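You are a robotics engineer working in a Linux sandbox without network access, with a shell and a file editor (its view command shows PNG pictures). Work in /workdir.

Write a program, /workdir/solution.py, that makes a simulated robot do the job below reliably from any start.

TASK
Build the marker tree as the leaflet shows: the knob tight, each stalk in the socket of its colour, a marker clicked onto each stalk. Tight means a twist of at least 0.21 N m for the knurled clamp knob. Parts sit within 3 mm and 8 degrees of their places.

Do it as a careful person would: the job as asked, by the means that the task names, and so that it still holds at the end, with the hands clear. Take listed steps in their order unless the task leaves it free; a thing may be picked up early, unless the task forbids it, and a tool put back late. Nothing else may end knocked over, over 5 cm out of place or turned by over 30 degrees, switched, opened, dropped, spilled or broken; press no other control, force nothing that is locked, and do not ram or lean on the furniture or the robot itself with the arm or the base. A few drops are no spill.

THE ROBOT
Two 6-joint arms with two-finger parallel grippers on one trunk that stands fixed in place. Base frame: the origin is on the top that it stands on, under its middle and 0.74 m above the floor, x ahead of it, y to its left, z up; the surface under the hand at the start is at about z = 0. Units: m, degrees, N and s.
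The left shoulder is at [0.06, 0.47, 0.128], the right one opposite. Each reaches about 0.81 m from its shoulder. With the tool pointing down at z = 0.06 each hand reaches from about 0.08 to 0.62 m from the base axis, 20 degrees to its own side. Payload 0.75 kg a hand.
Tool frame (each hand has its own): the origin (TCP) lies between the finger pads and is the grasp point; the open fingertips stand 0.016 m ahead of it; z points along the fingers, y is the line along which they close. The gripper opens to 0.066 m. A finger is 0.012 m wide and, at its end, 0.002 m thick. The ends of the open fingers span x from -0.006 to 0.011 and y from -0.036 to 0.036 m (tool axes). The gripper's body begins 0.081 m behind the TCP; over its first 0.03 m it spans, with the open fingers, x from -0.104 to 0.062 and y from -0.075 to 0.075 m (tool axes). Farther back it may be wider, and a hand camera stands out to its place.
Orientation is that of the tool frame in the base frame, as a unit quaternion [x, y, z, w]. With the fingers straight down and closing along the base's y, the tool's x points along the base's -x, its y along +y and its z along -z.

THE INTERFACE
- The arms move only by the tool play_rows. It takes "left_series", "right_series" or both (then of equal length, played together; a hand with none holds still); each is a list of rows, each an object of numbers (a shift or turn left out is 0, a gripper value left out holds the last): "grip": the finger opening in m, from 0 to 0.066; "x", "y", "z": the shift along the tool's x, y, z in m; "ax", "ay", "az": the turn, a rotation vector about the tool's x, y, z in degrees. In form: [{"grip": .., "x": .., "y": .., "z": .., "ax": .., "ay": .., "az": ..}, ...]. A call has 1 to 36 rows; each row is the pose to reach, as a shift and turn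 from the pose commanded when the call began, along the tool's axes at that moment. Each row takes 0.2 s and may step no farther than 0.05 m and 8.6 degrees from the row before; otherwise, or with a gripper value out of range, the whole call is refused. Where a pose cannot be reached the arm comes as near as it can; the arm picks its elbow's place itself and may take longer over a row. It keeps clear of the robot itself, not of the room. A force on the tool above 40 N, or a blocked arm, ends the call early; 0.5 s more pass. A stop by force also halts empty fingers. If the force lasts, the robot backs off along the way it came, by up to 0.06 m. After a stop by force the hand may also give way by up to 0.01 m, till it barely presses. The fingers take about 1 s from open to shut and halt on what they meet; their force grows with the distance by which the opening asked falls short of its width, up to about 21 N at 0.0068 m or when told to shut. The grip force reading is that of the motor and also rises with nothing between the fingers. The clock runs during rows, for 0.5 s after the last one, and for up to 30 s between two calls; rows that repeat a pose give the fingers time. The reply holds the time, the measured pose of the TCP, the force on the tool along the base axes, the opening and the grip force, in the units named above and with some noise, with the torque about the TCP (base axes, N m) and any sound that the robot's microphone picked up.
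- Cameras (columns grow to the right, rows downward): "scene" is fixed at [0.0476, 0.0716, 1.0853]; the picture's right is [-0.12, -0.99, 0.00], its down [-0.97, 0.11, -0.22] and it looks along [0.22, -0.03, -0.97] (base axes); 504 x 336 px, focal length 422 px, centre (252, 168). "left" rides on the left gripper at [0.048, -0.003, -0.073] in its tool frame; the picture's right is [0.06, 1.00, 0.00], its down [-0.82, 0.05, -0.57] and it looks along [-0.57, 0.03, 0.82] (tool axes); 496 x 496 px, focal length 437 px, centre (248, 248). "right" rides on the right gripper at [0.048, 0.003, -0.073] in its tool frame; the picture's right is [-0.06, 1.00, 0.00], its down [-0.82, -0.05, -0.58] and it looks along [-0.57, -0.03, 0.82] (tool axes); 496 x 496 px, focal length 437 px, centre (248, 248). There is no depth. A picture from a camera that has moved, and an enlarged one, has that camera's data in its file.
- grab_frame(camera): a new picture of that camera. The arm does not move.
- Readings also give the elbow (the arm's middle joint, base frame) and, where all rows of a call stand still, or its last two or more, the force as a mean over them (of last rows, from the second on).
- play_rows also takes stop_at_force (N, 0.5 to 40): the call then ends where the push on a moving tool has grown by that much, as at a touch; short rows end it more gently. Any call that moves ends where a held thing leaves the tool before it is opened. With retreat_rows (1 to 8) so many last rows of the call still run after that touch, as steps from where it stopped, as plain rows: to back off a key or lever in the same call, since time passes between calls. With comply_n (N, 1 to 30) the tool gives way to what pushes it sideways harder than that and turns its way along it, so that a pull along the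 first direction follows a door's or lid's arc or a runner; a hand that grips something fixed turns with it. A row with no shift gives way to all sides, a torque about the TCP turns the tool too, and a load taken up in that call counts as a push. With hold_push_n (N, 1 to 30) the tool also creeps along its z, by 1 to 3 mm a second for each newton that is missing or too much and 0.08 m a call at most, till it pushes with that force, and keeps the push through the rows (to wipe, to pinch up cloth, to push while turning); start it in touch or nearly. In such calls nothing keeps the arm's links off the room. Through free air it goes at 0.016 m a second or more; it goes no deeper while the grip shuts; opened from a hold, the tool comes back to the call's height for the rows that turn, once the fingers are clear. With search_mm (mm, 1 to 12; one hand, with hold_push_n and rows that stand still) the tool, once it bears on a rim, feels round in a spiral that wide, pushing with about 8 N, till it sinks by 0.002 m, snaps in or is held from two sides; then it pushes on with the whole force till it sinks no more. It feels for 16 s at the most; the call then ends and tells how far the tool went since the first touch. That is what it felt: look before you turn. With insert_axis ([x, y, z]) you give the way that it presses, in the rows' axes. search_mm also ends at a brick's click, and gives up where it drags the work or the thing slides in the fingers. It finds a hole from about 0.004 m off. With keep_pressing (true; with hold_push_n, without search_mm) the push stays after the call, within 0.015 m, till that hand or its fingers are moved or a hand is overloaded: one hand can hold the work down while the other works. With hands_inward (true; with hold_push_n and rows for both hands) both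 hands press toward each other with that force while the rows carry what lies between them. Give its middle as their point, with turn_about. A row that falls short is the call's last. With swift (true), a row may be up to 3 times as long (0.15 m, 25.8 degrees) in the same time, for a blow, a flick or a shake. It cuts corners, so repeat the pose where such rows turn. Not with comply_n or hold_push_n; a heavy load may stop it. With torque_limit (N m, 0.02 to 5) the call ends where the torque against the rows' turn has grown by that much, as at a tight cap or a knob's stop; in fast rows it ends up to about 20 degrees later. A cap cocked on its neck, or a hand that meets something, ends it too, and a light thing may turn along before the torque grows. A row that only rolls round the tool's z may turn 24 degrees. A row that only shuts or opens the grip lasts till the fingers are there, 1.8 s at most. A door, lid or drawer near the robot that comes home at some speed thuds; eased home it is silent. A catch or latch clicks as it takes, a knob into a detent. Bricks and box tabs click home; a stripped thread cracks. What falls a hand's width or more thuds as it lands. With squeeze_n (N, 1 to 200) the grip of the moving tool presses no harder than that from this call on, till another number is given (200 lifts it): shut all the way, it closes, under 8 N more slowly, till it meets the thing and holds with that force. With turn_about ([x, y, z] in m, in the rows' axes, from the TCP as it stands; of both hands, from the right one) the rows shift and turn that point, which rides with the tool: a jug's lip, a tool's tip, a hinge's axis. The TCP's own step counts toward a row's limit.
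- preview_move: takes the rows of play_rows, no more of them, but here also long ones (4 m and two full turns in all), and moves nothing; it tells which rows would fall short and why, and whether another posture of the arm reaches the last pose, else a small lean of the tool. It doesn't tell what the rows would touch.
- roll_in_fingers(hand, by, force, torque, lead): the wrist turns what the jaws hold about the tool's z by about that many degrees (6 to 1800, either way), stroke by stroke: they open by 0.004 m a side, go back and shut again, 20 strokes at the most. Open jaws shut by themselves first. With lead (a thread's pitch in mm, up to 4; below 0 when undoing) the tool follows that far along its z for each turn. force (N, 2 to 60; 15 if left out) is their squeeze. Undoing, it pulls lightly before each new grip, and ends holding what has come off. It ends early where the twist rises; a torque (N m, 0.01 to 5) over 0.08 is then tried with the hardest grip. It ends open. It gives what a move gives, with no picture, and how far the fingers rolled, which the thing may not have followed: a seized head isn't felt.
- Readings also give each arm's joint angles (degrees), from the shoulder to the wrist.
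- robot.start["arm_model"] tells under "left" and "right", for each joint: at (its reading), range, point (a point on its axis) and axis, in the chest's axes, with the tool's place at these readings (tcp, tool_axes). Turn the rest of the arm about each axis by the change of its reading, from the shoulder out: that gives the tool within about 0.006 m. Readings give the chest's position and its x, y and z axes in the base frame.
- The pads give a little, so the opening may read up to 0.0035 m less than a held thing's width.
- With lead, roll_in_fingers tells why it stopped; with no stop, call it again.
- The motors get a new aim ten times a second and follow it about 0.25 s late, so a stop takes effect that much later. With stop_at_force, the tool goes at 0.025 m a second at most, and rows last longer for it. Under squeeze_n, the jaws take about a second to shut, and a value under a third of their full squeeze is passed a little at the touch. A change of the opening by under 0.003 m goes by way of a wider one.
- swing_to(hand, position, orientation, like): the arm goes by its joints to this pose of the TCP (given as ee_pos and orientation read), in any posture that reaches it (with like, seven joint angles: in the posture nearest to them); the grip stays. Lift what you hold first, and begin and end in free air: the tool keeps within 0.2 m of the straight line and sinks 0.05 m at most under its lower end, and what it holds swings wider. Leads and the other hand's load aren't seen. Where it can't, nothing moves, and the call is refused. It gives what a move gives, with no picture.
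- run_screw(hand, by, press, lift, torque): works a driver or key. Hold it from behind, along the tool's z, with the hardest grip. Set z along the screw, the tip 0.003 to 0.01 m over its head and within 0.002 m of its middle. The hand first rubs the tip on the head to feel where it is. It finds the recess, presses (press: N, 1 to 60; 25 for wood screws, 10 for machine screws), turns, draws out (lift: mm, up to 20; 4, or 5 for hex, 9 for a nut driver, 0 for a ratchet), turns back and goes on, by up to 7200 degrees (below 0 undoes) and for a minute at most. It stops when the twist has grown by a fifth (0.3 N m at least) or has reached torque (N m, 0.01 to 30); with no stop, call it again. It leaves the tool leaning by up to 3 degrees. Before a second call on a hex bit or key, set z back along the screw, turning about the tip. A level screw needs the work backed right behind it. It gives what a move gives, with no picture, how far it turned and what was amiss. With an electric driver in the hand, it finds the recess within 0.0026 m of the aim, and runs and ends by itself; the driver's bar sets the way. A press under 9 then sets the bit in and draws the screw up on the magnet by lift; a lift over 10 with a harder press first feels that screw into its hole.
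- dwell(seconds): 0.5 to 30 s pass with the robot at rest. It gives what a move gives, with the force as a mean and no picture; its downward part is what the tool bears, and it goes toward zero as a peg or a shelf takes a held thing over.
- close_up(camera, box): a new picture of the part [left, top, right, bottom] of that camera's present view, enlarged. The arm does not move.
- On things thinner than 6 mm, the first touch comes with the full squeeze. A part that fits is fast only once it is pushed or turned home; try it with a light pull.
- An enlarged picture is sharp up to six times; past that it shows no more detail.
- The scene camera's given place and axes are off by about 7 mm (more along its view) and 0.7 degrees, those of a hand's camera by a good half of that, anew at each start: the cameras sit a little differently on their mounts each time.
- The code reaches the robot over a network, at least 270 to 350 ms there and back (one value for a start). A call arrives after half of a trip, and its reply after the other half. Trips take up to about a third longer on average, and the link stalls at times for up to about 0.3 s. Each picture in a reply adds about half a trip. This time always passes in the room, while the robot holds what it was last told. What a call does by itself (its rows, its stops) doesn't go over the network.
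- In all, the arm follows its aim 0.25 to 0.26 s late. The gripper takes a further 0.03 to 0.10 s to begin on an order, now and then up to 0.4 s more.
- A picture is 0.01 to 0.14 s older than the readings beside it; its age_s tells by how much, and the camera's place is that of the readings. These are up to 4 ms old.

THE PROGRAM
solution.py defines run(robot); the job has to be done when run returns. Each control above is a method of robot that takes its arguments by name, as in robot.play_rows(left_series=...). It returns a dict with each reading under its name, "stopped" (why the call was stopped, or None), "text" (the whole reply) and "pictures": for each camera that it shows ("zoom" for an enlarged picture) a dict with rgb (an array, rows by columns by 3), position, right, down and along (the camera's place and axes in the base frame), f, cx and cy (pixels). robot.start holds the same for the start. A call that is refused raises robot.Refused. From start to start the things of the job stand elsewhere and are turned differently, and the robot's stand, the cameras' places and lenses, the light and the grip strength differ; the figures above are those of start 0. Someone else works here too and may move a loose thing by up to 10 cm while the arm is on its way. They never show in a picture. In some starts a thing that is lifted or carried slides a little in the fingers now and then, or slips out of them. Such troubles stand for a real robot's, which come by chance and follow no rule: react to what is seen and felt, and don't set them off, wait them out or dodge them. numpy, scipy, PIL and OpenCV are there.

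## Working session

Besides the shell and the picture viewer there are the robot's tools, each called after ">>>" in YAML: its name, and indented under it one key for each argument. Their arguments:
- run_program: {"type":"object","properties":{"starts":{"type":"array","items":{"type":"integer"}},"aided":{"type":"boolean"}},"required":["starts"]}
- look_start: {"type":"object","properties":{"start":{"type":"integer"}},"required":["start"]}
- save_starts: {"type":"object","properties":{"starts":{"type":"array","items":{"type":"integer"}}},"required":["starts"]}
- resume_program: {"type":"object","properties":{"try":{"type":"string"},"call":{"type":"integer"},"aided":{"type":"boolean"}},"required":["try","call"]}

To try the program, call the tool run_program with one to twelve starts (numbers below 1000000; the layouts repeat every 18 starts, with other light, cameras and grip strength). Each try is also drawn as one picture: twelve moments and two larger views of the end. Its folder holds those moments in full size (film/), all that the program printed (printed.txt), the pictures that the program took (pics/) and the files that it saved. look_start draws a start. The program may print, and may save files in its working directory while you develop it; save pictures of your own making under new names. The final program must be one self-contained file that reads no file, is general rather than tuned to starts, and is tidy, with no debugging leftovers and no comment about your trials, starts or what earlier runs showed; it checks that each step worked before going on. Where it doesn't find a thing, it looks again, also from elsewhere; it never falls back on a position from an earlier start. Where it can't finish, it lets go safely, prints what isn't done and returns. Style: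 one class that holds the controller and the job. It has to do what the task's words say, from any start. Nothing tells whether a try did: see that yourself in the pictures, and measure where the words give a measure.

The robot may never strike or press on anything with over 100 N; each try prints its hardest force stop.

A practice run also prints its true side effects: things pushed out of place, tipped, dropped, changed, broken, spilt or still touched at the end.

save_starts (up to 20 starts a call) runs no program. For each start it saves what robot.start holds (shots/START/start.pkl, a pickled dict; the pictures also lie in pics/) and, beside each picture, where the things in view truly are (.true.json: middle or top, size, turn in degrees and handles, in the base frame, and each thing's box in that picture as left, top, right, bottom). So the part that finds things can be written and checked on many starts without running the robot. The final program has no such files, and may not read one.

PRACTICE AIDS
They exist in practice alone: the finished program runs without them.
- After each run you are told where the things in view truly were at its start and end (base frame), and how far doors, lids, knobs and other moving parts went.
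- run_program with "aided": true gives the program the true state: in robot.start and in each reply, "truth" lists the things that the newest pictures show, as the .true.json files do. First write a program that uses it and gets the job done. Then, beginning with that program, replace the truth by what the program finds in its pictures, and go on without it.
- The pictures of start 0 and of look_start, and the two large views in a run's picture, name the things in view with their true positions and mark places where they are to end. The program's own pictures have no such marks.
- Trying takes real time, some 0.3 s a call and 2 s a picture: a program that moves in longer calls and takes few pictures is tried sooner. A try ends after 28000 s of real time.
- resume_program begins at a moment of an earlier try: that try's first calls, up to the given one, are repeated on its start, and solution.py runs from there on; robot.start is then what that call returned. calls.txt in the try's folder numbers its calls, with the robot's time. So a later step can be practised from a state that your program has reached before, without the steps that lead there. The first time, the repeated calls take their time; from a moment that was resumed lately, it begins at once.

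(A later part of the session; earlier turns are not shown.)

```bash
cd /workdir; cat src/p3.py src/p4.py
```

```text
    # --------------------------------------------------------------------------------------- moving

    def ask(self, control, **arguments):
        try:
            reply = getattr(self.robot, control)(**arguments)
        except self.robot.Refused as refusal:
            raise Failed(f"a call was refused: {refusal}") from refusal
        if "left_ee_pos" in reply:
            self.read(reply)
        self.caught |= "snap" in str(reply.get("heard"))
        return reply

    def aim_for(self, side, joints, heading):
        """The joint angles to ask for, so that sag and friction leave the arm at these when it comes from heading."""
        load = weight_torques(linkage(side, joints))
        sag, friction = self.arms[side].lag + (SAG + SAG_PER_NM * load, FRICTION + FRICTION_PER_NM * abs(load))
        return joints - sag + heading * friction

    def regain_aim(self, side):
        """Gives the arm a known aim where it stands, since rows are counted from the aim."""
        arm = self.arms[side]
        arm.aim, arm.heading = self.aim_for(side, arm.joints, 0), 0
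        pose = linkage(side, arm.aim).tool
        self.ask("swing_to", hand=side, position=(pose[:3, 3] / 1000).tolist(),
                 orientation=Rotation.from_matrix(pose[:3, :3]).as_quat().tolist())

    def play(self, side, aims, **options):
        """Plays rows through these joint aims; False if a torque limit ended them."""
        arm = self.arms[side]
        for first in range(0, len(aims), 36):
            batch = aims[first:first + 36]
            rows = rows_between(linkage(side, arm.aim).tool, [linkage(side, aim).tool for aim in batch])
            stopped = self.ask("play_rows", **{side + "_series": rows}, **options)["stopped"]
            arm.aim = None if stopped else batch[-1]
            if stopped and "torque grew" in stopped:
                return False
            if stopped:
                raise Failed("the arm was " + stopped)
        return True

    def aims_along(self, side, waypoints, pace):
        """Aims that lead from here through joint waypoints, and the way each joint moves last."""
        aims, start, heading = [], self.arms[side].joints, np.zeros(6)
        for end in waypoints:
            travel, before = end - start, heading
            heading = np.where(abs(travel) > 0.02, np.sign(travel), heading)
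            chains = [linkage(side, start + share * travel) for share in (0, 0.5, 1)]
            count = int(max(max(norm(point_speeds(chain.twists, chain.tool[:3, 3]) @ travel) / pace,
                                norm(np.degrees(chain.twists[3:]) @ travel) / 7) for chain in chains)) + 1
            aims += [self.aim_for(side, start + travel * i / count, heading)
                     for i in range(int((heading == before).all()), count + 1)]
            start = end
        return aims, heading

    def follow(self, side, waypoints, pace=40, free=True, ease=True):
        """Moves through joint waypoints by at most pace a row, and learns from how a free move ends.

        With ease, the aim ends in the middle of the joints' friction; without, ready to go on the same way."""
        arm, goal = self.arms[side], waypoints[-1]
        if arm.aim is None:
            self.regain_aim(side)
        aims, heading = self.aims_along(side, waypoints, pace)
        self.play(side, aims + (aims[-1:] * 2 + [self.aim_for(side, goal, 0)] if ease else []))
        arm.heading = 0 if ease else heading
        if free:
            miss = np.clip(arm.joints - goal, -0.5, 0.5) * abs(heading)
            arm.lag += 0.2 * np.array([miss, -miss * heading])

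    def readings_for(self, side, pose):
        """The joint readings at which the TCP truly has this pose; None out of reach."""
        joints = joints_for(side, pose @ inv(self.belief.frames[side].local))
        if joints is None:
            return None
        joints = joints - self.joint_errors(side, joints)
        return joints if (joints > LOWEST).all() and (joints < HIGHEST).all() else None

    def line_to(self, side, pose, spacing=8):
        start = self.place(side)
        motion = between(start, pose)
        count = int(norm(motion[:3]) / spacing) + 1
        waypoints = [self.readings_for(side, start @ pose_of(motion * (i + 1) / count)) for i in range(count)]
        if any(joints is None for joints in waypoints):
            raise Failed("a straight move leads out of reach")
        return waypoints

    def glide(self, side, pose, pace=12, free=True, ease=True):
        self.follow(side, self.line_to(side, pose, max(pace - 1, 4)), pace, free, ease)

    def nudge(self, side, travel, rows=1):
        """Moves the aim on by these joint angles, and across the friction of the joints that turn back."""
        arm = self.arms[side]
        heading = np.where(travel != 0, np.sign(travel), arm.heading)
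        start = arm.aim + 0.8 * (self.aim_for(side, arm.joints, heading) - self.aim_for(side, arm.joints, arm.heading))
        arm.heading = heading
        self.play(side, [start + travel * (i + 1) / rows for i in range(rows)])

    def steer(self, side, pose, point=(0, 0, 0)):
        """One short move that brings a point of the tool towards its place at this pose.

        The wrist moves most finely and does most; joints that would move very little or turn back stay out of it."""
        arm, now = self.arms[side], self.place(side)
        motion, scale = apart(now, pose, point), np.array([0.1, 0.1, 0.4, 0.6, 0.6, 0.6])
        slopes = motions(self.true_chain(side, arm.joints), carry(now, point)) / scale[:, None]
        used = np.ones(6, bool)
        for least in (0.5, 1, 0):
            equations = np.vstack([slopes * used, np.eye(6) / 4])
            travel = np.linalg.lstsq(equations, np.r_[motion / scale, np.zeros(6)], rcond=None)[0]
            used &= abs(travel) >= least * np.array([0.15, 0.1, 0.15, 0.04, 0.04, 0.3]) * (1 + (travel * arm.heading < 0))
        self.nudge(side, 0.9 * travel * used, int(norm(motion[:3]) / 2.5) + 1)

    def advance(self, side, motion, pace=2.5):
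        """Moves the aim on by a shift of the tool along the base's axes."""
        chain = self.true_chain(side, self.arms[side].joints)
        travel = np.linalg.solve(motions(chain, chain.tool[:3, 3]), np.r_[motion, 0, 0, 0])
        self.nudge(side, travel * (abs(travel) > 0.01 * norm(motion)), int(norm(motion) / pace) + 1)

    def roll(self, side, angle, pace=23, hold=0, **options):
        """Rolls the hand about its own axis, clockwise when it points down; False if a torque limit ended it."""
        arm, count = self.arms[side], int(abs(angle) / pace) + 1
        travel = -SIDES[side] * angle * np.eye(6)[5]
        aims = [arm.aim + travel * min(i + 1, count) / count for i in range(count + hold)]
        through = self.play(side, aims, **options)
        if not through:
            self.regain_aim(side)
        return through

    def back_off(self, side, motion):
        """Moves the hand along this shift, or as much of it as is within reach."""
        for share in (1, 0.6, 0.3):
            pose = shift(*share * motion) @ self.place(side)
            joints = self.readings_for(side, pose)
            if joints is not None and joints[2] > 12:
                return self.glide(side, pose, free=False)

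    def set_fingers(self, side, opening):
        self.ask("play_rows", **{side + "_series": [{"grip": opening / 1000}] * 2})

    # ------------------------------------------------------------------------------------- planning

    def obstacles(self, side, without=None, other_joints=PARKED):
        """Rows of (point, radius) over everything that this arm must not touch."""
        skins = [carry(self.place(name), skin) for name, skin in SKINS.items()
                 if self.known(name) and name not in (without, self.arms[side].held)]
        points = np.vstack(skins + [FIXTURES])
        share = np.linspace(0, 0.7, 30)[:, None]
        pole = np.hstack([80 * Z + share * (self.place("scene")[:3, 3] - 80 * Z), 24 + 70 * share])
        limbs = limb_points(linkage(other_side(side), other_joints), 6)
        return np.vstack([np.c_[points, np.ones(len(points))], pole, np.c_[limbs, np.linspace(50, 130, len(limbs))]])

    def clearance(self, side, joints, hand, obstacles, load=None):
        """The least distance of hand, forearm and load (its pose in the hand) from the table and the obstacles."""
        chain = self.true_chain(side, joints)
        limbs = limb_points(chain, 3)
        near = obstacles[norm(obstacles[:, :3] - carry(chain.tool, (0, 0, -70)), axis=1) < 210 + obstacles[:, 3]]
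        checks = [(chain.tool, hand, near), (chain.tool, HAND_BODY[:-1], np.c_[limbs, np.full(len(limbs), 28)]),
                  (chain.links[3], FOREARM, obstacles[obstacles[:, 2] > 160])]
        if load is not None:
            checks.append((chain.tool @ load, MODELS[self.arms[side].held], near))
        heights = [carry(chain.tool, solid.corners)[:, 2].min() for solid in hand]
        gaps = [min(heights[:len(HAND_BODY)]), 5 * min(heights) + 2]
        for pose, solids, spheres in checks:
            local = carry(inv(pose), spheres[:, :3])
            gaps += [np.min(gap(solid, local) - spheres[:, 3], initial=99) for solid in solids]
        return min(gaps)

    def strain(self, side, pose, hand, obstacles, room=3.5):
        """How awkward a pose of the TCP is; infinite if it is out of reach or touches something."""
        joints = self.readings_for(side, pose)
        if joints is None or joints[2] < 24 or joints[4] < 16 or max(abs(joints[3::2])) > 160:
            return np.inf
        spare = self.clearance(side, joints, hand, obstacles) - room
        if spare < 0:
            return np.inf
        return (max(0, 1 - spare / 15) ** 2 * 3 + max(0, 3 - joints[2] / 20) ** 2 + max(0, 3 - joints[4] / 15) ** 2
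                + (joints[3] / 60) ** 2 + (joints[5] / 150) ** 2)

    def blind(self):
        """Whether something tall may stand where nothing is believed to be."""
        return not all(self.known(name) for name in ("foot", *self.seated_on("rack")))

    def travel(self, side, goal):
        """Takes the arm to these joint readings, as low as the things on the way allow."""
        arm = self.arms[side]
        hand = HAND_BODY + finger_room(arm.opening)
        obstacles = self.obstacles(side, other_joints=self.arms[other_side(side)].joints)
        load = self.belief.frames[arm.held].local if arm.held else None
        start = arm.joints

        def raised(joints, angle):
            return np.r_[joints[0], max(joints[1] - angle, -80), joints[2:]]

        def room(joints):
            return self.clearance(side, joints, hand, obstacles, load)

        def tightest(route):
            least = np.inf
            for begin, end in zip([start] + route, route):
                count = int(max(abs(end - begin) / (2, 2, 2, 5, 5, 5))) + 1
                for joints in np.linspace(begin, end, count + 1)[1:]:
                    allowed = min([20] + [near + max(abs(joints - rest)[:3]) / 2 - 2 for rest, near in ends])
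                    least = min(least, room(joints) - allowed)
                    if least < -25:
                        return least
            return least

        ends = [(start, room(start)), (goal, room(goal))]
        heights = [linkage(side, joints).tool[2, 3] for joints in (start, goal)]
        routes = [] if self.blind() else [[goal]]
        for detour in ([], [np.r_[(start[0] + goal[0]) / 2, PARKED[1:]]], [READY]):
            for level in (260, 330, 430) if self.blind() else (60, 110, 170, 240, 330, 430):
                first, last = (raised(joints, np.degrees(max(level - height, 0) / reach_of(side, joints)))
                               for joints, height in zip((start, goal), heights))
                routes.append([first, *detour, last, goal])
        tried = []
        for route in routes:
            tried.append((tightest(route), route))
            if tried[-1][0] >= 0:
                break
        margin, route = max(tried, key=lambda entry: entry[0])
        if margin < -12:
            raise Failed("there is no clear way for the arm")
        self.follow(side, route)

    def go_to(self, side, pose):
        joints = self.readings_for(side, pose)
        if joints is None:
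            raise Failed("a pose is out of reach")
        self.travel(side, joints)

    def park(self, side):
        if max(abs(self.arms[side].joints - PARKED)) > 5:
            self.travel(side, PARKED)

    def viewpoint(self, side, target, distance, wish):
        """A free pose from which the hand's camera sees a point, as near to the wished attitude as may be."""
        hand, obstacles = HAND_BODY + finger_room(self.arms[side].opening), self.obstacles(side)
        mount = camera_mount(side)
        sight = carry(mount, distance * unit(Z - 0.17 * Y))
        tall = {name: (self.place(name), MODELS[name]) for name in ("leaflet", *SOCKETS) if self.known(name)}
        best = (np.inf, None)
        for heading, tilt in itertools.product(range(0, 360, 20), (-20, 0, 20, 40)):
            pose = shift(*target) @ pointing_down(heading, tilt) @ shift(*-sight)
            cost = (norm(between(wish, pose)[3:]) / 25) ** 2
            if cost < best[0]:
                eye = (pose @ mount)[:3, 3]
                hidden = cast(tall, eye, unit(target - eye)[None]).depth[0] < distance - 25
                best = min(best, (cost + 30 * hidden + self.strain(side, pose, hand, obstacles, 25), pose),
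                           key=lambda entry: entry[0])
        return best[1]

    def plan(self, name, goals, upright=False):
        """The easiest way to take a part and bring it to one of the goals, given as (cost, pose)."""
        hand = HAND_BODY + finger_room(opening_for(name))
        best, here = SimpleNamespace(cost=np.inf, name=name), self.place(name)
        for side in SIDES:
            around, ahead = self.obstacles(side), self.obstacles(side, name)
            for extra, grips in grip_choices(name, here, upright):
                if extra < best.cost:
                    cost, grip = cheapest((self.strain(side, here @ grip, hand, around), grip) for grip in grips)
                    if extra + cost < best.cost:
                        cost += extra + self.best_goal(side, grip, goals, hand, ahead)[0]
                        if cost < best.cost:
                            best = SimpleNamespace(cost=cost, name=name, side=side, grip=grip)
        return best

    def best_goal(self, side, grip, goals, hand, obstacles, room=3.5):
        def reachable(goal):
            return self.readings_for(side, shift(z=HOVER) @ goal @ grip) is not None

        return cheapest((extra + self.strain(side, shift(z=4) @ goal @ grip, hand, obstacles, room), goal)
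                        for extra, goal in goals if extra < np.inf and reachable(goal))

    # -------------------------------------------------------------------------------------- looking

    def picture(self, camera):
        picture = self.ask("grab_frame", camera=camera)["pictures"][camera]
        if camera in SIDES:
            self.read_camera(camera, picture)
            self.loosen(camera)
        return prepare(picture["rgb"], picture["f"], (picture["cx"], picture["cy"]), camera_frame(camera))

    def enlarged(self, camera, point, size):
        """An enlarged picture of so many pixels round a point."""
        lens = self.lenses[camera]
        middle = project(lens, self.place(camera_frame(camera)), point)
        corner = np.clip(middle - size / 2, 0, lens.size - size).astype(int).tolist()
        picture = self.ask("close_up", camera=camera, box=corner + [edge + size for edge in corner])["pictures"]["zoom"]
        return prepare(picture["rgb"], picture["f"], (picture["cx"], picture["cy"]), camera_frame(camera))

    def overview(self):
        """The scene camera's whole view, three times enlarged, pieced together from nine tiles."""
        plain = self.ask("grab_frame", camera="scene")["pictures"]["scene"]
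        height, width = plain["rgb"].shape[:2]
        whole = cv2.resize(plain["rgb"], None, fx=3, fy=3).astype(np.float32)
        for row, column in itertools.product(range(3), repeat=2):
            area = [column * width // 3, row * height // 3, (column + 1) * width // 3, (row + 1) * height // 3]
            tile = self.ask("close_up", camera="scene", box=area)["pictures"]["zoom"]["rgb"]
            part = whole[3 * area[1]:3 * area[3], 3 * area[0]:3 * area[2]]
            part[:] = cv2.resize(tile, part.shape[1::-1]) * (part.mean((0, 1)) / tile.mean((0, 1)))
        self.table_view = prepare(whole, 3 * plain["f"], (3 * plain["cx"], 3 * plain["cy"]), "scene")
        return self.table_view

    def look(self, side):
        """Takes a picture with a hand's camera and fits all that is known to it."""
        view, arm = self.picture(side), self.arms[side]
        if not arm.held and arm.opening > 30 and self.see(view, side):
            arm.fingers_seen = True
        for name in SEARCH_ORDER[1:]:
            if self.known(name) and not self.is_held(name):
                self.see(view, name)
        return view

    def look_at(self, side, target, distance, swerve=0, lean=0):
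        """Looks at a point, from the arm's own side or so far round from it; None if the camera cannot get there."""
        heading = np.degrees(np.arctan2(target[1] - 470 * SIDES[side], target[0] - 60))
        pose = self.viewpoint(side, np.array(target, float), distance, pointing_down(heading + swerve, lean))
        if pose is None:
            return None
        self.park(other_side(side))
        self.go_to(side, pose)
        return self.look(side)

    def nearer_first(self, point):
        return sorted(SIDES, key=lambda side: (bool(self.arms[side].held), -SIDES[side] * point[1]))

    def missing(self):
        return [name for name in PARTS if not self.known(name)]

    def find_missing(self, view):
        for name in SEARCH_ORDER:
            if not self.known(name) and (name not in self.seats or self.seats[name][0] == "rack"):
                if not self.find(view, name) and name in MARKERS:
                    break

    def search_views(self):
        """Pictures round where the missing parts were last seen, from the scene camera, and all over the table."""
        spots = [self.last_seen[name] for name in self.missing() if name in self.last_seen and not self.blind()]
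        for swerve, spot in itertools.product((0, 70, -70), spots):
            yield self.look_at(self.nearer_first(spot)[0], (*spot[:2], 10), 320, swerve, 20)
        for side in SIDES:
            self.park(side)
        yield self.overview()
        for swerve, side in itertools.product((0, 80, -80), SIDES):
            for x, y in SWEEP:
                yield self.look_at(side, (x, y * SIDES[side], 0), 420 if self.blind() else 330, swerve, 20)

    def locate(self, *names):
        """Makes sure that one of these parts is known, by a search for all that are missing."""
        if not any(map(self.known, names)):
            for view in filter(None, self.search_views()):
                self.find_missing(view)
                if not self.missing():
                    break
        if not any(map(self.known, names)):
            raise Failed(f"{label(names[0])} is nowhere to be seen")

    def survey(self):
        """Finds the things, and learns the errors of each arm and camera from several looks at them."""
        for side, arm in self.arms.items():
            self.follow(side, [np.r_[arm.joints[0], arm.joints[1] - 20, arm.joints[2:]], PARKED])
        self.find_missing(self.overview())
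        self.locate("foot")
        for side in ("right", "left"):
            foot, own = self.place("foot")[:3, 3] + 30 * Z, (260, 270 * SIDES[side], 0)
            for target, distance, swerve in ((foot, 330, 0), (foot, 250, 65), (foot, 250, -65), (own, 330, 0)):
                view = self.look_at(side, target, 420 if self.blind() else distance, swerve)
                if view:
                    self.find_missing(view)
        for name in self.missing()[:1]:
            self.locate(name)

    def measure_boss(self, side, swerve):
        """Turns the believed foot to its square boss, by the directions of the edges in an enlarged picture."""
        view = self.look_at(side, carry(self.place("foot"), BOSS_TOP * Z), 150, swerve, 20)
        if not view:
            return False
        self.insist(view, "foot")
        foot = self.place("foot")
        view = self.enlarged(side, carry(foot, BOSS_TOP * Z), 124)
        eye = inv(foot) @ self.place(view.camera)
        x, y = np.meshgrid(*[np.arange(-9, 9.1, 0.2)] * 2)
        points = np.dstack([x, y, np.full_like(x, BOSS_TOP - 0.4)])
        down, right = np.gradient(cv2.GaussianBlur(sample(view.tone, project(view, eye, points))[..., 0], (0, 0), 1.5))
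        stud = rod(5, BOSS_TOP - 1, STUD_TOP + 1, "metal")
        clear = np.isinf(pierce(stud, eye[:3, 3], unit(points.reshape(-1, 3) - eye[:3, 3]))[0])
        slopes = (right + 1j * down)[clear.reshape(x.shape) & (np.hypot(x, y) < 8)]
        vote = (slopes ** 4 / (abs(slopes) ** 2 + 1e-12)).sum() / (abs(slopes) ** 2).sum()
        if abs(vote) > 0.3:
            self.spin("foot", np.degrees(np.angle(vote)) / 4)
        return abs(vote) > 0.3

    def track(self, view, name):
        """Fits a body and what is joined to it, allowing for a slide in the fingers or a small push.

        Returns the share of their edges that the picture bears out; None if they are out of sight."""
        root = self.root(name)
        counts = {other: self.edges(view, other).bounding.sum() for other in MODELS if self.known(other) and self.root(other) == root}
        largest = sorted(counts, key=counts.get, reverse=True)
        shown = [other for other in largest if counts[other] >= 14 and (other in largest[:4] or other == name)]
        if not shown:
            return None

        def fitted():
            for other in shown:
                self.see(view, other)
            return np.average([self.support(view, other) for other in shown], weights=[counts[other] for other in shown])

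        before = copy.deepcopy(self.belief)
        share = fitted()
        if share < (0.85 if len(shown) == 1 else 0.72):
            steady, self.belief = self.belief, before
            if self.is_held(name):
                self.unsettle(name, (3, 0.3, 4, 1, 10, 1), self.pad(self.belief.frames[name].parent, name))
            else:
                self.unsettle(root, (5, 5, 0, 0, 0, 4))
            if (loose := fitted()) > share + 0.1:
                return loose
            self.belief = steady
        return share

    def shows(self, view, name, needed=LEAST_SUPPORT):
        """Whether a fitted body is borne out by a picture; None if too little of it is in sight."""
        return bool(self.support(view, name) > needed) if self.edges(view, name).bounding.sum() >= 20 else None

    def insist(self, view, name):
        """Fails, with the belief put right as far as this picture allows, unless a body is where it was."""
        share, root = self.track(view, name), self.root(name)
        if share is None:
            return
        if share < (LEAST_SUPPORT if root == name else 0.35):
            self.mirages.append(self.place(root)[:3, 3])
            self.forget(root)
            self.find_missing(view)
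        elif root == name:
            if name in (*MARKERS, *SOCKETS) and share < 0.85 and self.find(view, name, share + 0.08, self.place(name)):
                raise Failed(f"{label(name)} rests otherwise than it seemed")
            return
        elif name not in (*MARKERS, *SOCKETS) or self.shows(view, name, 0.3) is not False:
            return
        elif root == "rack" or name not in self.seats:
            self.forget(name)
        raise Failed(f"{label(name)} is not where it was")

    def confirm(self, side, name=None):
        """Fits the held part and a body to a new picture."""
        view, held = self.picture(side), self.arms[side].held
        if held and not self.holds(side):
            raise Failed(f"{label(held)} has left the fingers")
        if held:
            self.track(view, held)
        if name:
            self.insist(view, name)
```

```bash
cd /workdir; cat src/p5.py src/p6.py src/p9.py
```

```text
    # ------------------------------------------------------------------------------------- handling

    def pad(self, side, name):
        """The frame between the fingers at which they hold this part."""
        return self.place(side) @ shift(GRIPS[name].pad[0], 0, GRIPS[name].pad[1])

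    def holds(self, side):
        return bool(self.arms[side].held) and self.arms[side].opening > 3

    def grasp(self, plan):
        """Closes the fingers on a part, looking at it again and again on the way."""
        name, side, arm = plan.name, plan.side, self.arms[plan.side]
        hand = HAND_BODY + finger_room(opening_for(name))

        def tool(back=0):
            return self.place(name) @ plan.grip @ shift(z=-back)

        self.park(other_side(side))
        for swerve in (0, 60, -60):
            if not arm.fingers_seen:
                self.look_at(side, self.place(name)[:3, 3], 300, swerve)
        obstacles = self.obstacles(side)
        self.go_to(side, tool(next((back for back in (100, 70) if self.strain(side, tool(back), hand, obstacles) < np.inf), 45)))
        self.set_fingers(side, opening_for(name))
        self.confirm(side, name)
        self.go_to(side, tool(30))
        self.confirm(side, name)
        if self.clearance(side, self.line_to(side, tool())[-1], hand, self.obstacles(side)) < 0:
            raise Failed(f"there is no room for the hand at {label(name)}")
        self.glide(side, tool(5), ease=False)
        self.confirm(side, name)
        for _ in range(3):
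            if max(abs(between(self.place(side), tool())[:3])) > 1.2:
                self.steer(side, tool())
        self.set_fingers(side, 0)
        if abs(arm.opening + 1.5 - GRIPS[name].width) > 4:
            raise Failed(f"the fingers missed {label(name)}")

    def take(self, plan):
        name, side = plan.name, plan.side
        self.grasp(plan)
        tool, pose = self.place(side), self.place(name)
        aside = (inv(tool) @ pose @ plan.grip)[1, 3]
        self.arms[side].held, self.caught = name, False
        self.seats.pop(name, None)
        self.fallen.discard(name)
        self.anchor(name, shift(*-aside * tool[:3, 1]) @ pose, (1.2, 0.4, 1.2, 1.2, 2.5, 1.2), side, self.pad(side, name))
        self.glide(side, shift(z=28) @ tool, 6, False)
        self.confirm(side)

    def choose_goal(self, side, goals):
        """The easiest goal for the held part, as it lies in the fingers; None if there is none."""
        name = self.arms[side].held
        hand = HAND_BODY + finger_room(opening_for(name) - 6)
        cost, goal = self.best_goal(side, inv(self.belief.frames[name].local), goals, hand, self.obstacles(side), 0.5)
        return goal if cost < np.inf else None

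    def over_seat(self, name, parent, seat):
        return between(self.place(parent) @ seat, self.place(name))

    def line_up(self, side, parent, seat, clear, entry):
        """Brings the held part down over its seat in steps that shrink, each making up for the error of the last."""
        name = self.arms[side].held

        def tool(height):
            return self.place(parent) @ shift(z=height) @ seat @ inv(self.belief.frames[name].local)

        self.park(other_side(side))
        self.go_to(side, tool(min(clear + 45, HOVER)))
        self.confirm(side, parent)
        self.glide(side, tool(clear + 14), ease=False)
        self.confirm(side, parent)
        for count in range(12):
            miss = apart(self.place(parent) @ seat, self.place(name))
            height = miss[2] - entry
            if height < 3.5 and norm(miss[:2]) < 0.9 or height < 0.5:
                return
            lower = entry + max(2, height - 8, 0.45 * height)
            self.steer(side, tool(min(lower, miss[2])), self.belief.frames[name].local[:3, 3])
            if count == 1:
                self.confirm(side, parent)

    def lower(self, side, parent, seat, push):
        """Lowers the held part until it clicks, or is held up so that the aim runs ahead of it by push."""
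        name, ahead = self.arms[side].held, 0
        height = apart(self.place(parent) @ seat, self.place(name))[2]
        while ahead < push and height > -3 and not self.caught:
            stride, before = np.clip(height - 2, 3.5, 5), height
            self.advance(side, -stride * Z)
            height = apart(self.place(parent) @ seat, self.place(name))[2]
            ahead += stride - (before - height)

    def let_go(self, side):
        """Opens the fingers and draws back; where the part is has to be seen anew."""
        arm = self.arms[side]
        if arm.held:
            self.forget(arm.held)
            if not self.holds(side):
                self.fallen.add(arm.held)
        arm.held, self.caught = None, False
        self.set_fingers(side, min(arm.opening + 15, FULL_OPENING))
        self.back_off(side, -45 * self.place(side)[:3, 2])

    def set_down(self, side, goals):
        """Puts the held part on the table, at one of the goals."""
        name, goal = self.arms[side].held, self.choose_goal(side, goals)
        if goal is None:
            raise Failed(f"there is no place to put {label(name)} down")
        self.line_up(side, None, goal, 0, 3)
        self.lower(side, None, goal, 6)
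        pose = self.place(name)
        self.let_go(side)
        self.anchor(name, shift(*pose[:2, 3] - goal[:2, 3]) @ goal, (3, 3, 0.3, 0.1, 0.1, 3))
        self.confirm(side, name)

    def insert(self, side, step, seat):
        """Brings the held part onto its seat, and fails, still holding it, if it does not go home."""
        name = self.arms[side].held
        x, y, angle = RETRY_SHIFTS[len(self.jams) % len(RETRY_SHIFTS)]
        self.allow_play(step.parent)
        self.line_up(side, step.parent, shift(x, y) @ seat @ turn(Z, angle), step.clear, step.entry)
        self.lower(side, step.parent, seat, step.push)
        self.allow_play(step.parent)
        if step is KNOB_STEP:
            self.start_thread(side)
        elif not self.caught:
            self.confirm(side)
            self.caught = apart(self.place(step.parent) @ seat, self.place(name))[2] < (3 if name in MARKERS else 4)
        if not self.caught:
            self.jams.append(seat)
            raise Failed(f"{label(name)} did not go home")

    def allow_play(self, name):
        if name in SOCKETS:
            self.unsettle(name, PLAY, self.place(name))

    def check_seat(self, side, name, step, seat, highest):
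        """Sees whether a part that was let go is on its seat, and records it if so."""
        def seen_in(view):
            self.anchor(name, self.place(step.parent) @ seat, (0.5, 0.5, 4, lean, lean, 2), step.parent)
            if view and self.track(view, name) and self.shows(view, name):
                return True
            del self.belief.frames[name]

        lean = 2 if name in ("cross", *SOCKETS) else 0.5
        middle = carry(self.place(step.parent) @ seat, SKINS[name].mean(0))
        self.seats.pop(name, None)
        if not (seen_in(self.picture(side)) or any(seen_in(self.look_at(side, middle, 200, swerve, 10)) for swerve in (0, 70, -70))):
            self.fallen.add(name)
            raise Failed(f"{label(name)} is not on its seat")
        miss = self.over_seat(name, step.parent, seat)
        if miss[2] > highest or norm(miss[3:5]) > 6:
            raise Failed(f"{label(name)} sits too high or askew")
        self.fallen.discard(name)
        self.seats[name] = step.parent, self.belief.frames[name].local

    # ------------------------------------------------------------------------------------- the knob

    def free_roll(self, side):
        """The least and the greatest roll that the hand is free to make from here."""
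        obstacles = self.obstacles(side)

        def free(angle):
            joints = self.arms[side].joints - SIDES[side] * angle * np.eye(6)[5]
            return abs(joints[5]) < 155 and self.clearance(side, joints, HAND_BODY, obstacles) > 8

        return [max(itertools.takewhile(free, range(way, 32 * way, way)), key=abs, default=0) for way in (-10, 10)]

    def start_thread(self, side):
        """Turns the knob onto the stud, and tries with a light pull whether the thread has caught it."""
        self.caught = True
        self.roll(side, min(self.free_roll(side)[1], 120), 12, torque_limit=0.15)
        self.regain_aim(side)
        height = self.place(side)[2, 3]
        self.advance(side, 7 * Z)
        self.caught = self.place(side)[2, 3] - height < 2.5
        self.regain_aim(side)
        self.unsettle("foot", (2, 2, 0, 0, 0, 2))

    def twist(self, side):
        """The torque with which the wrist turns the hand, friction included."""
        return np.dot(self.reply[side + "_ft_torque"], -self.place(side)[:3, 2])

    def turn_home(self, side, span, friction):
        """Twists on in small steps until the knob resists firmly or the fingers keep slipping; returns the peak twist."""
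        twists = []
        for _ in range(int(span / 4)):
            self.roll(side, 4, 2.1, 2)
            twists.append(self.twist(side) - friction)
            firm = sum(twist > 0.1 for twist in twists)
            if sum(twist > FIRM_TWIST for twist in twists) > 1 or firm > 12 or len(twists) > 12 and not firm:
                break
        return np.mean(sorted(twists)[-2:])

    def tighten(self):
        """Runs the knob down stroke by stroke, and twists it tight."""
        self.locate("knob")
        plan = self.plan("knob", [(0, self.place("knob"))], True)
        if plan.cost == np.inf:
            raise Failed("no hand can get at the knob")
        side, frictions, snug, twist = plan.side, [], False, 0
        self.grasp(plan)
        span = np.ptp(self.free_roll(side))
        for _ in range(int(2400 / max(span, 60)) + 5):
            self.set_fingers(side, GRIPS["knob"].width + 12)
            self.roll(side, self.free_roll(side)[0], hold=2)
            frictions.append(-self.twist(side))
            self.set_fingers(side, 0)
            if snug:
                twist = self.turn_home(side, span, max(np.median(frictions), 0.08) + 0.03)
                snug = twist > 0.1
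            else:
                self.advance(side, -THREAD_PITCH * span / 360 * Z)
                snug = not self.roll(side, span, 12, torque_limit=0.15)
            if twist > LEAST_TWIST:
                break
        self.let_go(side)
        self.unsettle("foot", (3, 3, 0, 0, 0, 4))
        self.check_seat(side, "knob", KNOB_STEP, KNOB_STEP.seat, KNOB_STEP.entry)
        if twist <= LEAST_TWIST or self.over_seat("knob", "cross", KNOB_STEP.seat)[2] > 2:
            raise Failed("the knob is not tight on the washer")
        self.tight = True
        print(f"The knob holds a twist of {twist:.2f} N m.")

    # ------------------------------------------------------------------------------------ the steps

    def is_done(self, step):
        return self.tight if step is TIGHT_STEP else any(name in step.parts for name in self.seated_on(step.parent))

    def to_do(self):
        return [step for step in STEPS if not self.is_done(step)]

    def spare(self, step):
        """The parts that could serve for a step."""
        return [name for name in step.parts if name not in MARKERS or name not in self.seats]

    def goals(self, step):
        """The poses that a step's part may take, each with its cost; one at which it jammed costs more."""
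        seats = zip(self.turn_costs, spun(step.seat, 90)) if step is CROSS_STEP else ((0, seat) for seat in spun(step.seat))
        return [(cost + 2 * sum(abs(between(seat, jam)[5]) < 40 for jam in self.jams), self.place(step.parent) @ seat)
                for cost, seat in seats]

    def plan_step(self, step, goals):
        plans = [self.plan(name, goals, step is KNOB_STEP) for name in self.spare(step) if self.known(name)]
        return min(plans, key=lambda plan: plan.cost, default=None)

    def pretend(self, step, name, quarter):
        """Takes a step as done with this part, and the cross as standing at this quarter turn."""
        self.seats[name] = step.parent, step.seat @ turn(Z, 90 * quarter)
        self.anchor(name, self.place(step.parent) @ self.seats[name][1], SEATED, step.parent)

    def rehearse(self, quarter):
        """Goes through the remaining steps in mind; a list of (step, plan)."""
        plans = []
        with self.imagining():
            for step in self.to_do():
                if step.parts and self.known(step.parent):
                    seats = [step.seat @ turn(Z, 90 * quarter)] if step is CROSS_STEP else spun(step.seat, 30)
                    plan = self.plan_step(step, [(0, self.place(step.parent) @ seat) for seat in seats])
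                    if plan:
                        plans.append((step, plan))
                        self.pretend(step, plan.name, quarter)
        return plans

    def could_mount(self, step, name, pose, quarter):
        """Whether a part at this pose could be mounted once the steps before its own are done."""
        with self.imagining():
            self.anchor(name, pose, ON_TABLE)
            for earlier in itertools.takewhile(lambda other: other is not step, self.to_do()):
                for part in [part for part in self.spare(earlier) if part != name][:1]:
                    self.pretend(earlier, part, quarter)
            return self.plan(name, self.goals(step), step is KNOB_STEP).cost < np.inf

    def free_spots(self, name):
        """Poses on bare table with room round them, those within easy reach of both arms first."""
        room = 125 if name in ("cross", *SOCKETS) else 55
        taken = self.obstacles("left", name)
        taken = taken[taken[:, 2] < 120]
        disc = np.array([(x, y, 0) for x in range(-30, 31, 6) for y in range(-30, 31, 6)])
        tone = self.table_view.tone
        for x, y in sorted(itertools.product(range(120, 441, 20), range(-340, 341, 20)),
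                           key=lambda spot: np.hypot(spot[0] - 60, abs(spot[1]) + 470) + 2 * max(200 - spot[0], 0)):
            patch = sample(tone, project(self.table_view, self.place("scene"), disc + (x, y, 0)))
            if (np.min(norm(taken[:, :2] - (x, y), axis=1) - taken[:, 3]) > room and np.ptp(patch, axis=0).max() < 0.15
                    and norm(self.place("foot")[:2, 3] - (x, y)) > room + 75):
                yield shift(x, y)

    @staticmethod
    def ways_to_rest(name, spot):
        """Lists of goals at a spot; within a list the part rests alike."""
        standing = [[(0, pose) for pose in spun(spot)]]
        lying = [[(1, spot @ rest)] for rest in resting_poses(name)[1::5 if name in SOCKETS else 2]]
        return lying if name in SOCKETS else standing + lying

    def relay(self, step, name, quarter):
        """Moves a part to a spot from which it can be mounted when its turn comes."""
        spots = []
        for spot in self.free_spots(name):
            if len(spots) < 12 and all(norm(spot - other) > 50 for other in spots):
                spots.append(spot)
        for ways in zip(*(self.ways_to_rest(name, spot) for spot in spots)):
            for goals in ways:
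                plan = self.plan(name, goals)
                if plan.cost < np.inf and self.could_mount(step, name, goals[0][1], quarter):
                    self.take(plan)
                    return self.set_down(plan.side, goals)
        raise Failed(f"no hand can bring {label(name)} to its seat")

    def put_aside(self, side):
        name = self.arms[side].held
        spots = sorted(self.free_spots(name), key=lambda spot: norm(spot[:2, 3] - (260, 250 * SIDES[side])))[:40:8]
        self.set_down(side, [goal for spot in spots for goals in self.ways_to_rest(name, spot) for goal in goals]
                      + [(9, pose) for spot in spots for pose in spun(spot)])

    def prepare_tree(self):
        """Chooses the turn of the cross that leaves the later steps easiest, and fetches markers that it would shut in."""
        sides = self.nearer_first(self.place("foot")[:3, 3])
        if not any(self.measure_boss(side, swerve) for swerve in (0, 50, -50) for side in sides):
            raise Failed("the square boss of the foot does not show")
        rehearsals = [self.rehearse(quarter) for quarter in range(4)]
        self.turn_costs = [sum(min(plan.cost, 25) for _, plan in plans[1:]) for plans in rehearsals]
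        quarter = np.argmin([sum(min(plan.cost, 25) for _, plan in plans) for plans in rehearsals])
        for step, plan in rehearsals[quarter]:
            if plan.name in MARKERS and plan.cost == np.inf and not any(map(self.holds, SIDES)):
                self.relay(step, plan.name, quarter)

    def fetch(self, step):
        self.locate(*self.spare(step))
        plan = self.plan_step(step, self.goals(step))
        if plan.cost == np.inf:
            self.relay(step, plan.name, 0)
            plan = self.plan_step(step, self.goals(step))
        if plan.cost == np.inf:
            raise Failed(f"no hand can bring {label(plan.name)} to its seat")
        self.take(plan)

    def mount(self, step):
        self.locate(step.parent)
        if step is CROSS_STEP and not self.turn_costs:
            self.prepare_tree()
        if not any(map(self.holds, SIDES)):
            self.fetch(step)
        side = next(filter(self.holds, SIDES))
        name, goal = self.arms[side].held, self.choose_goal(side, self.goals(step))
        askew = step is KNOB_STEP and angle_between(-self.place(name)[:3, 2], self.place(side)[:3, 2]) > 6
        if name not in step.parts or goal is None or askew:
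            self.put_aside(side)
            raise Failed(f"{label(name)} has to be taken anew")
        seat = inv(self.place(step.parent)) @ goal
        try:
            self.insert(side, step, seat)
        except Failed:
            if not self.caught and (self.holds(side) or not self.known(step.parent)):
                raise
        highest = step.entry if step is KNOB_STEP else 2.5 if name not in MARKERS else np.inf if self.caught else -np.inf
        self.let_go(side)
        self.check_seat(side, name, step, seat, highest)

    def inspect(self):
        """Looks the tree over, and strikes off stalks and markers that are not on it."""
        self.locate("foot")
        top = self.place("foot")[:3, 3] + 110 * Z
        verdicts = {name: [] for name in (*MARKERS, *SOCKETS) if name in self.seats and self.seats[name][0] != "rack"}
        for side, swerve in itertools.product(self.nearer_first(top), (25, -25)):
            if not all(True in verdict for verdict in verdicts.values()) and (view := self.look_at(side, top, 300, swerve, 20)):
                self.insist(view, "foot")
                for name, verdict in verdicts.items():
                    verdict.append(self.shows(view, name))
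        for name, verdict in verdicts.items():
            if name in self.seats and True not in verdict and verdict.count(False) > 1:
                print(f"{label(name).capitalize()} is no longer on the tree.")
                for gone in (*self.seated_on(name), name):
                    self.seats.pop(gone)
                    self.fallen.add(gone)
                self.forget(name)

    def recover(self):
        """Brings the hands clear after a failure; a part that is still held stays in the fingers."""
        for side, arm in self.arms.items():
            if self.holds(side) and not self.caught:
                self.back_off(side, 40 * Z)
            elif max(abs(arm.joints - PARKED)) > 5:
                self.let_go(side)

    def build(self):
        tries, upset, inspected = Counter(), False, False
        while max(tries.values(), default=0) < TRIES and (self.to_do() or not inspected):
            step = next(iter(self.to_do()), None)
            try:
                if upset:
                    self.recover()
                    if step in MARKER_STEPS and tries[step.title] % 2 == 0:
                        self.inspect()
                        step = self.to_do()[0]
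                if step is TIGHT_STEP:
                    self.tighten()
                elif step:
                    self.mount(step)
                else:
                    self.inspect()
                upset, inspected, self.jams = False, step is None, []
            except Failed as trouble:
                title = step.title if step else "the last look"
                print(f"Trouble with {title}: {trouble}.")
                tries[title] += 1
                upset = True

    def withdraw(self):
        """Puts down what is still held and takes both hands away."""
        for side in SIDES:
            for action in (self.put_aside, self.let_go, self.park):
                try:
                    if self.arms[side].held or action == self.park:
                        action(side)
                except Failed as trouble:
                    print(f"Trouble in withdrawing the {side} hand: {trouble}.")

    def run(self):
        try:
            self.survey()
        except Failed as trouble:
            print(f"Trouble with the first look round: {trouble}.")
        if self.known("foot"):
            self.build()
        self.withdraw()
        titles = [step.title for step in self.to_do()]
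        print("Not done: " + "; ".join(titles) + "." if titles else "The marker tree is built.")


def run(robot):
    MarkerTreeJob(robot).run()
```

```bash
cd /workdir; cat dev/build.sh dev/tail.py dev/t20.py dev/t16.py dev/ed.py dev/sum.sh; cat dev/t0.py; ls runs | tail -20
```

```text
#!/bin/bash
# build.sh [job [state.pkl ...]]
cd /workdir; if [ -z "$1" ]; then cat src/p?.py > solution.py; else cat src/p[1-8].py dev/tail.py dev/lib.py dev/$1.py > solution.py; shift
python3 - "$@" >> solution.py <<'P'
import sys,zlib,base64
print('STATES=',{None:base64.b64encode(zlib.compress(open(f,'rb').read())).decode() for f in sys.argv[1:]})
P
fi; python3 -m py_compile solution.py

# ---- development wrapper
import base64, zlib, pickle, time, os, sys, traceback
np.set_printoptions(precision=1,suppress=True,linewidth=200)
class Dev(MarkerTreeJob):
    def __init__(s,robot):
        s.out=open('dev.txt','w');s.log=[('start',{},robot.start)];s.n=0;s.npic=0;s.moves=[];s.view=None;s.t0=time.time()
        if STATES:
            key=[k for k in STATES if k is None or abs(k-robot.start['t'])<.06][0];vars(s).update(pickle.loads(zlib.decompress(base64.b64decode(STATES[key]))));s.robot=robot;s.reply=robot.start
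            if 'left_ee_pos' in robot.start: s.read(robot.start)
            s.table_view=None
            if not hasattr(s,'lenses'): s.lenses={c:SimpleNamespace(focal=437,centre=np.array([248,248]),size=np.array([496,496])) for c in SIDES}
        else: super().__init__(robot)
    def say(s,*a): print('[%d t%.0f r%.0f]'%(s.n,s.reply['t'],time.time()-s.t0),*a,file=s.out,flush=True)
    def flush(s):
        if s.view is not None:
            v=s.view;s.view=None;k=2 if v.size[0]<600 else 1
            im=cv2.resize(np.clip(v.rgb,0,255).astype(np.uint8),None,fx=k,fy=k,interpolation=cv2.INTER_CUBIC).copy()
            for name in s.bodies(v):
                if name=='leaflet' and k==2: continue
                e=s.edges(v,name)
                if not len(e.pixels): continue
                m,f=find_edges(v,e,e.pixels,2.5)
                for a,ok,b in zip(e.pixels,f&(abs(m)<1.2),e.bounding):
                    cv2.circle(im,(int((a[0]*k-.5)*16),int((a[1]*k-.5)*16)),18,(0,255,0) if ok else (255,0,255) if b else (0,160,255),-1,cv2.LINE_AA,4)
            cv2.imwrite('o%03d.jpg'%v.n,im[...,::-1],[1,85])
    def ask(s,control,**kw):
        s.flush();r=super().ask(control,**kw);s.n+=1;s.log.append((control,kw,r))
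        x=[l for l in r['text'].split('\n') if not l.startswith(('left_','right_','chest','t:','left joints','right joints'))]
        if control not in('grab_frame','close_up') and (any(x) or r.get('stopped')): s.say(control,r.get('stopped') or '',' | '.join(x)[:400])
        return r
    def free_spots(s,n):
        if s.table_view is None: s.overview()
        return super().free_spots(n)
    def keep(s,v): v.n=s.n;s.view=v;return v
    def picture(s,c):
        v=s.keep(super().picture(c))
        if c in SIDES: v.state=s.state();pickle.dump(v.state,open('s%03d.pkl'%s.n,'wb'))
        return v
    def enlarged(s,*a): return s.keep(super().enlarged(*a))
    def overview(s): return s.keep(super().overview())
    def state(s): return copy.deepcopy({k:v for k,v in vars(s).items() if k not in('robot','out','log','n','npic','moves','view','t0','reply','table_view')})
    def mark(s,tag): s.say('MARK',tag);pickle.dump(s.state(),open('m_%s.pkl'%tag.replace(' ','_'),'wb'))
    def load(s,f): vars(s).update(pickle.load(open(f,'rb')));s.read(s.robot.start)
    def support(s,v,n): s.sup=super().support(v,n);return s.sup
    def fit(s,*a): s.chi=super().fit(*a);return s.chi
    def see(s,v,n,*a,**k):
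        rel=lambda:(inv(s.place(v.camera))@s.place(n))
        s.sup=s.chi=-1;a0=rel();r=super().see(v,n,*a,**k)
        if r is not None: s.say('  see',v.camera[0],n,r,'sup %.2f chi %.0f'%(s.sup,s.chi),between(a0,rel()),s.place(n)[:3,3])
        return r
    def find(s,v,n,*a):
        r=super().find(v,n,*a);s.say('  find',v.camera[0],n,r,*((s.place(n)[:3,3],'tilt %.0f'%angle_between(s.place(n)[:3,2],Z),'sup %.2f'%s.support(v,n)) if r else ()));return r
    def steer(s,side,pose,point=(0,0,0)):
        m=apart(s.place(side),pose,point);super().steer(side,pose,point);s.say('steer',m,'->',apart(s.place(side),pose,point))
    def follow(s,side,w,pace=40,free=True,ease=True):
        a=s.arms[side];q0=a.joints;lag=a.lag.copy();super().follow(side,w,pace,free,ease)
        s.moves.append((side,q0,w[-2] if len(w)>1 else q0,w[-1],a.joints,lag,free,pace))
        s.say('move',side[0],len(w),'q',w[-1],'err',np.array2string(a.joints-w[-1],precision=2),linkage(side,a.joints).tool[:3,3]-linkage(side,w[-1]).tool[:3,3])
    def tr(s,*names):
        s.say('TRUTH',*[f"{t['name'][-6:]} {np.array(t['centre'])*1000} y{t['yaw']} t{t['tilt']};" for t in s.reply.get('truth',[]) if not names or any(n in t['name'] for n in names)])
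    def mount(s,step):
        s.say('STEP',step.title);s.mark('%03d'%s.n)
        try: super().mount(step)
        except Failed as e: s.say('FAIL',e);raise
    def tighten(s):
        s.say('STEP tighten');s.mark('%03d'%s.n)
        try: super().tighten()
        except Failed as e: s.say('FAIL',e);raise
    def inspect(s): s.say('STEP inspect');s.mark('%03d'%s.n);super().inspect()
    def grasp(s,p):
        s.say('PLAN',p.name,p.side,'%.1f'%p.cost,'tilt %.0f'%angle_between(-p.grip[:3,2],Z),s.place(p.name)[:3,3]);super().grasp(p);s.say('GRASP open %.1f'%s.arms[p.side].opening,between(s.place(p.side),s.place(p.name)@p.grip))
    def rehearse(s,q):
        r=super().rehearse(q);s.say('REHEARSE',q,' '.join('%s:%.1f'%(p.name[:3],p.cost) for _,p in r));return r
    def line_up(s,side,parent,seat,*a):
        super().line_up(side,parent,seat,*a);s.say('LINED',apart(s.place(parent)@seat,s.place(s.arms[side].held)),'open %.1f'%s.arms[side].opening)
    def lower(s,side,parent,seat,*a):
        super().lower(side,parent,seat,*a);s.say('LOWERED',apart(s.place(parent)@seat,s.place(s.arms[side].held)),'open %.1f'%s.arms[side].opening,s.reply[side+'_force'])
    def advance(s,side,m,*a):
        p=s.place(side)[:3,3];super().advance(side,m,*a);s.say('advance',m[2],s.place(side)[:3,3]-p,s.reply[side+'_force'])
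    def roll(s,side,*a,**k):
        r=super().roll(side,*a,**k);s.say('roll',a,r,'q6 %.1f'%s.arms[side].joints[5],'twist %.2f'%s.twist(side),'open %.1f'%s.arms[side].opening,s.place(side)[:3,3]);return r
    def check_seat(s,side,name,step,seat,*a):
        try: super().check_seat(side,name,step,seat,*a)
        finally: s.say('SEAT',name,s.over_seat(name,step.parent,seat) if s.known(name) else None)
    def report(s):
        for side in SIDES: s.say(side,'offsets',s.belief.errors[s.slots[side+' offsets']],'sag',np.array2string(s.belief.errors[s.slots[side+' sag']],precision=2),'cam',s.belief.errors[s.slots[side+' camera']],'lag',np.array2string(s.arms[side].lag.ravel(),precision=2))
        s.say(*[f'{n}:{s.place(n)[:3,3]}' for n in MODELS if s.known(n)])
def run(robot):
    d=Dev(robot)
    try: job(d)
    except Exception: print(traceback.format_exc()[-1500:]);d.say(traceback.format_exc())
    finally:
        d.flush();d.report();pickle.dump(d.log,open('log.pkl','wb'));pickle.dump(d.moves,open('moves.pkl','wb'))
exec(open('/workdir/dev/t0.py').read())
def load(run,n=None):
    f=sorted(glob.glob(f'/workdir/runs/{run}/m_*.pkl'))[-1] if n is None else f'/workdir/runs/{run}/m_{n:03d}.pkl'
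    j=MarkerTreeJob.__new__(MarkerTreeJob);vars(j).update(pickle.load(open(f,'rb')))
    L=pickle.load(open(f'/workdir/runs/{run}/log.pkl','rb'));i=[k for k,x in enumerate(L) if x[0]=='grab_frame' and x[1]['camera']=='scene'][0]
    j.table_view=stitch(L[i-1:i+10]);return j
def feas(j,nm):
    here=j.place(nm);hand=HAND_BODY+finger_room(opening_for(nm));print(nm,here[:3,3],here[:3,2])
    for side in SIDES:
        ob=j.obstacles(side);out=[]
        for c,gs in grip_choices(nm,here,False):
            for g in gs:
                s=j.strain(side,here@g,hand,ob)
                if s<np.inf: out.append('%.0f/%.1f'%(angle_between(-g[:3,2],Z),s))
        print(side,out)
    sp=list(j.free_spots(nm));print(len(sp),[tuple(s[:2,3].astype(int).tolist()) for s in sp[:40:3]])
if __name__=='__main__' and sys.argv[0].endswith('t20.py'):
    feas(load('021_start25'),'second marker');j=load('021_start23');feas(j,'knob')
    print({n:j.place(n)[:3,3] for n in MODELS if j.known(n)})
exec(open('/workdir/dev/t5.py').read().split('def show')[0].replace("j.fill_rack()","j.fill('rack')"))
for s in map(int,sys.argv[1:]):
    j=setup(s);t=time.time()
    p=j.reply['pictures']['scene'];j.table_view=prepare(p['rgb']*0+200,p['f'],(p['cx'],p['cy']),'scene')
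    j.measure_boss=lambda *a:True
    log=[];out=[]
    def take(p): log.append(f'RELAY {p.name} {p.side} {p.cost:.1f} from {j.place(p.name)[:2,3]}');j.p=p
    def sd(side,goals): j.anchor(j.p.name,goals[0][1],ON_TABLE);log.append(f'to {goals[0][1][:2,3]}')
    j.take,j.set_down=take,sd
    try:
        j.prepare_tree();log.append(str(np.array(j.turn_costs)));out=[]
        for step in STEPS:
            if not step.parts: continue
            pl=j.plan_step(step,j.goals(step))
            if pl is None: out.append('?');continue
            if pl.cost==np.inf: j.relay(step,pl.name,0);pl=j.plan_step(step,j.goals(step))
            g=j.best_goal(pl.side,pl.grip,j.goals(step),HAND_BODY+finger_room(opening_for(pl.name)),j.obstacles(pl.side,pl.name))[1]
            j.seats[pl.name]=step.parent,inv(j.place(step.parent))@g;j.anchor(pl.name,g,SEATED,step.parent)
            out.append(f'{pl.name[:3]}:{pl.side[0]}{angle_between(-pl.grip[:3,2],Z):.0f}/{pl.cost:.1f}')
    except Failed as e: log.append('FAILED '+str(e))
    print(s,*out,'%.0fs'%(time.time()-t),*log,flush=True)
def rep(f,a,b,n=1):
    f='/workdir/src/'+f;s=open(f).read()
    assert s.count(a)==n,(s.count(a),a[:60])
    open(f,'w').write(s.replace(a,b))
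def between(f,a,b,new):
    f='/workdir/src/'+f;s=open(f).read()
    assert s.count(a)==1,(s.count(a),a[:60])
    i=s.index(a);k=s.index(b,i+len(a)) if b else len(s)
    open(f,'w').write(s[:i]+new+s[k:])
#!/bin/bash
# sum.sh RUN : short summary
cd /workdir/runs; for d in $1_start*/; do echo "== $d calls $(wc -l < $d/calls.txt) $(tail -1 $d/dev.txt | cut -d']' -f1)"; grep -E "FAIL|Traceback|passed its limit|left the tool|blocked" $d/dev.txt | cut -c1-110 | uniq -f3 | head -${2:-12}; done
import sys,time,pickle,glob,json
sys.path.insert(0,'/workdir/dev')
exec(''.join(open(f).read() for f in sorted(glob.glob('/workdir/src/p?.py'))))
np.set_printoptions(precision=1,suppress=True,linewidth=170)
def overlay(j,view,names=None,k=1):
    im=cv2.resize(view.rgb,None,fx=k,fy=k,interpolation=cv2.INTER_CUBIC).copy()
    for name in names or j.bodies(view):
        e=j.edges(view,name)
        if not len(e.pixels): continue
        m,f=find_edges(view,e,e.pixels,2.5)
        for a,ok,b in zip(e.pixels,f&(abs(m)<1.2),e.bounding):
            cv2.circle(im,(int((a[0]*k-.5)*16),int((a[1]*k-.5)*16)),11,(0,255,0) if ok else (255,0,255) if b else (0,160,255),-1,cv2.LINE_AA,4)
    return im
def truth(s):
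    T={}
    for f in glob.glob(f'/workdir/shots/{s%18}/pics/*.true.json'):
        for t in json.load(open(f))['things']: T[(t['name'],tuple(t['centre']))]=t
    return list(T.values())
def stitch(L):
    pics=[list(x['pictures'].values())[0] for n,kw,x in L[1:] if x.get('pictures')]
    whole=cv2.resize(pics[0]['rgb'],None,fx=3,fy=3).astype(np.float32)
    for p in pics[1:]:
        x,y=int(756-p['cx']),int(504-p['cy']);part=whole[y:y+336,x:x+504]
        part[:]=p['rgb']*(part.mean((0,1))/p['rgb'].mean((0,1)))
    return prepare(np.clip(whole,0,255).astype(np.uint8),pics[1]['f'],(756,504),'scene')
def at(run,n):
    d=glob.glob(f'/workdir/runs/{run}')[0];L=pickle.load(open(d+'/log.pkl','rb'))
    j=MarkerTreeJob.__new__(MarkerTreeJob);vars(j).update(pickle.load(open(d+'/s%03d.pkl'%n,'rb')))
    c=L[n][1]['camera'];p=L[n][2]['pictures'][c];j.log=L
    return j,prepare(p['rgb'],p['f'],(p['cx'],p['cy']),camera_frame(c))
009_start3
009_start4
010_start2
011_start2
012_start0
013_start0
014_start0
015_start0
016_start0
017_start0
018_start0
019_start0
020_start18
020_start19
020_start2
020_start21
021_start23
021_start25
021_start27
021_start30
```

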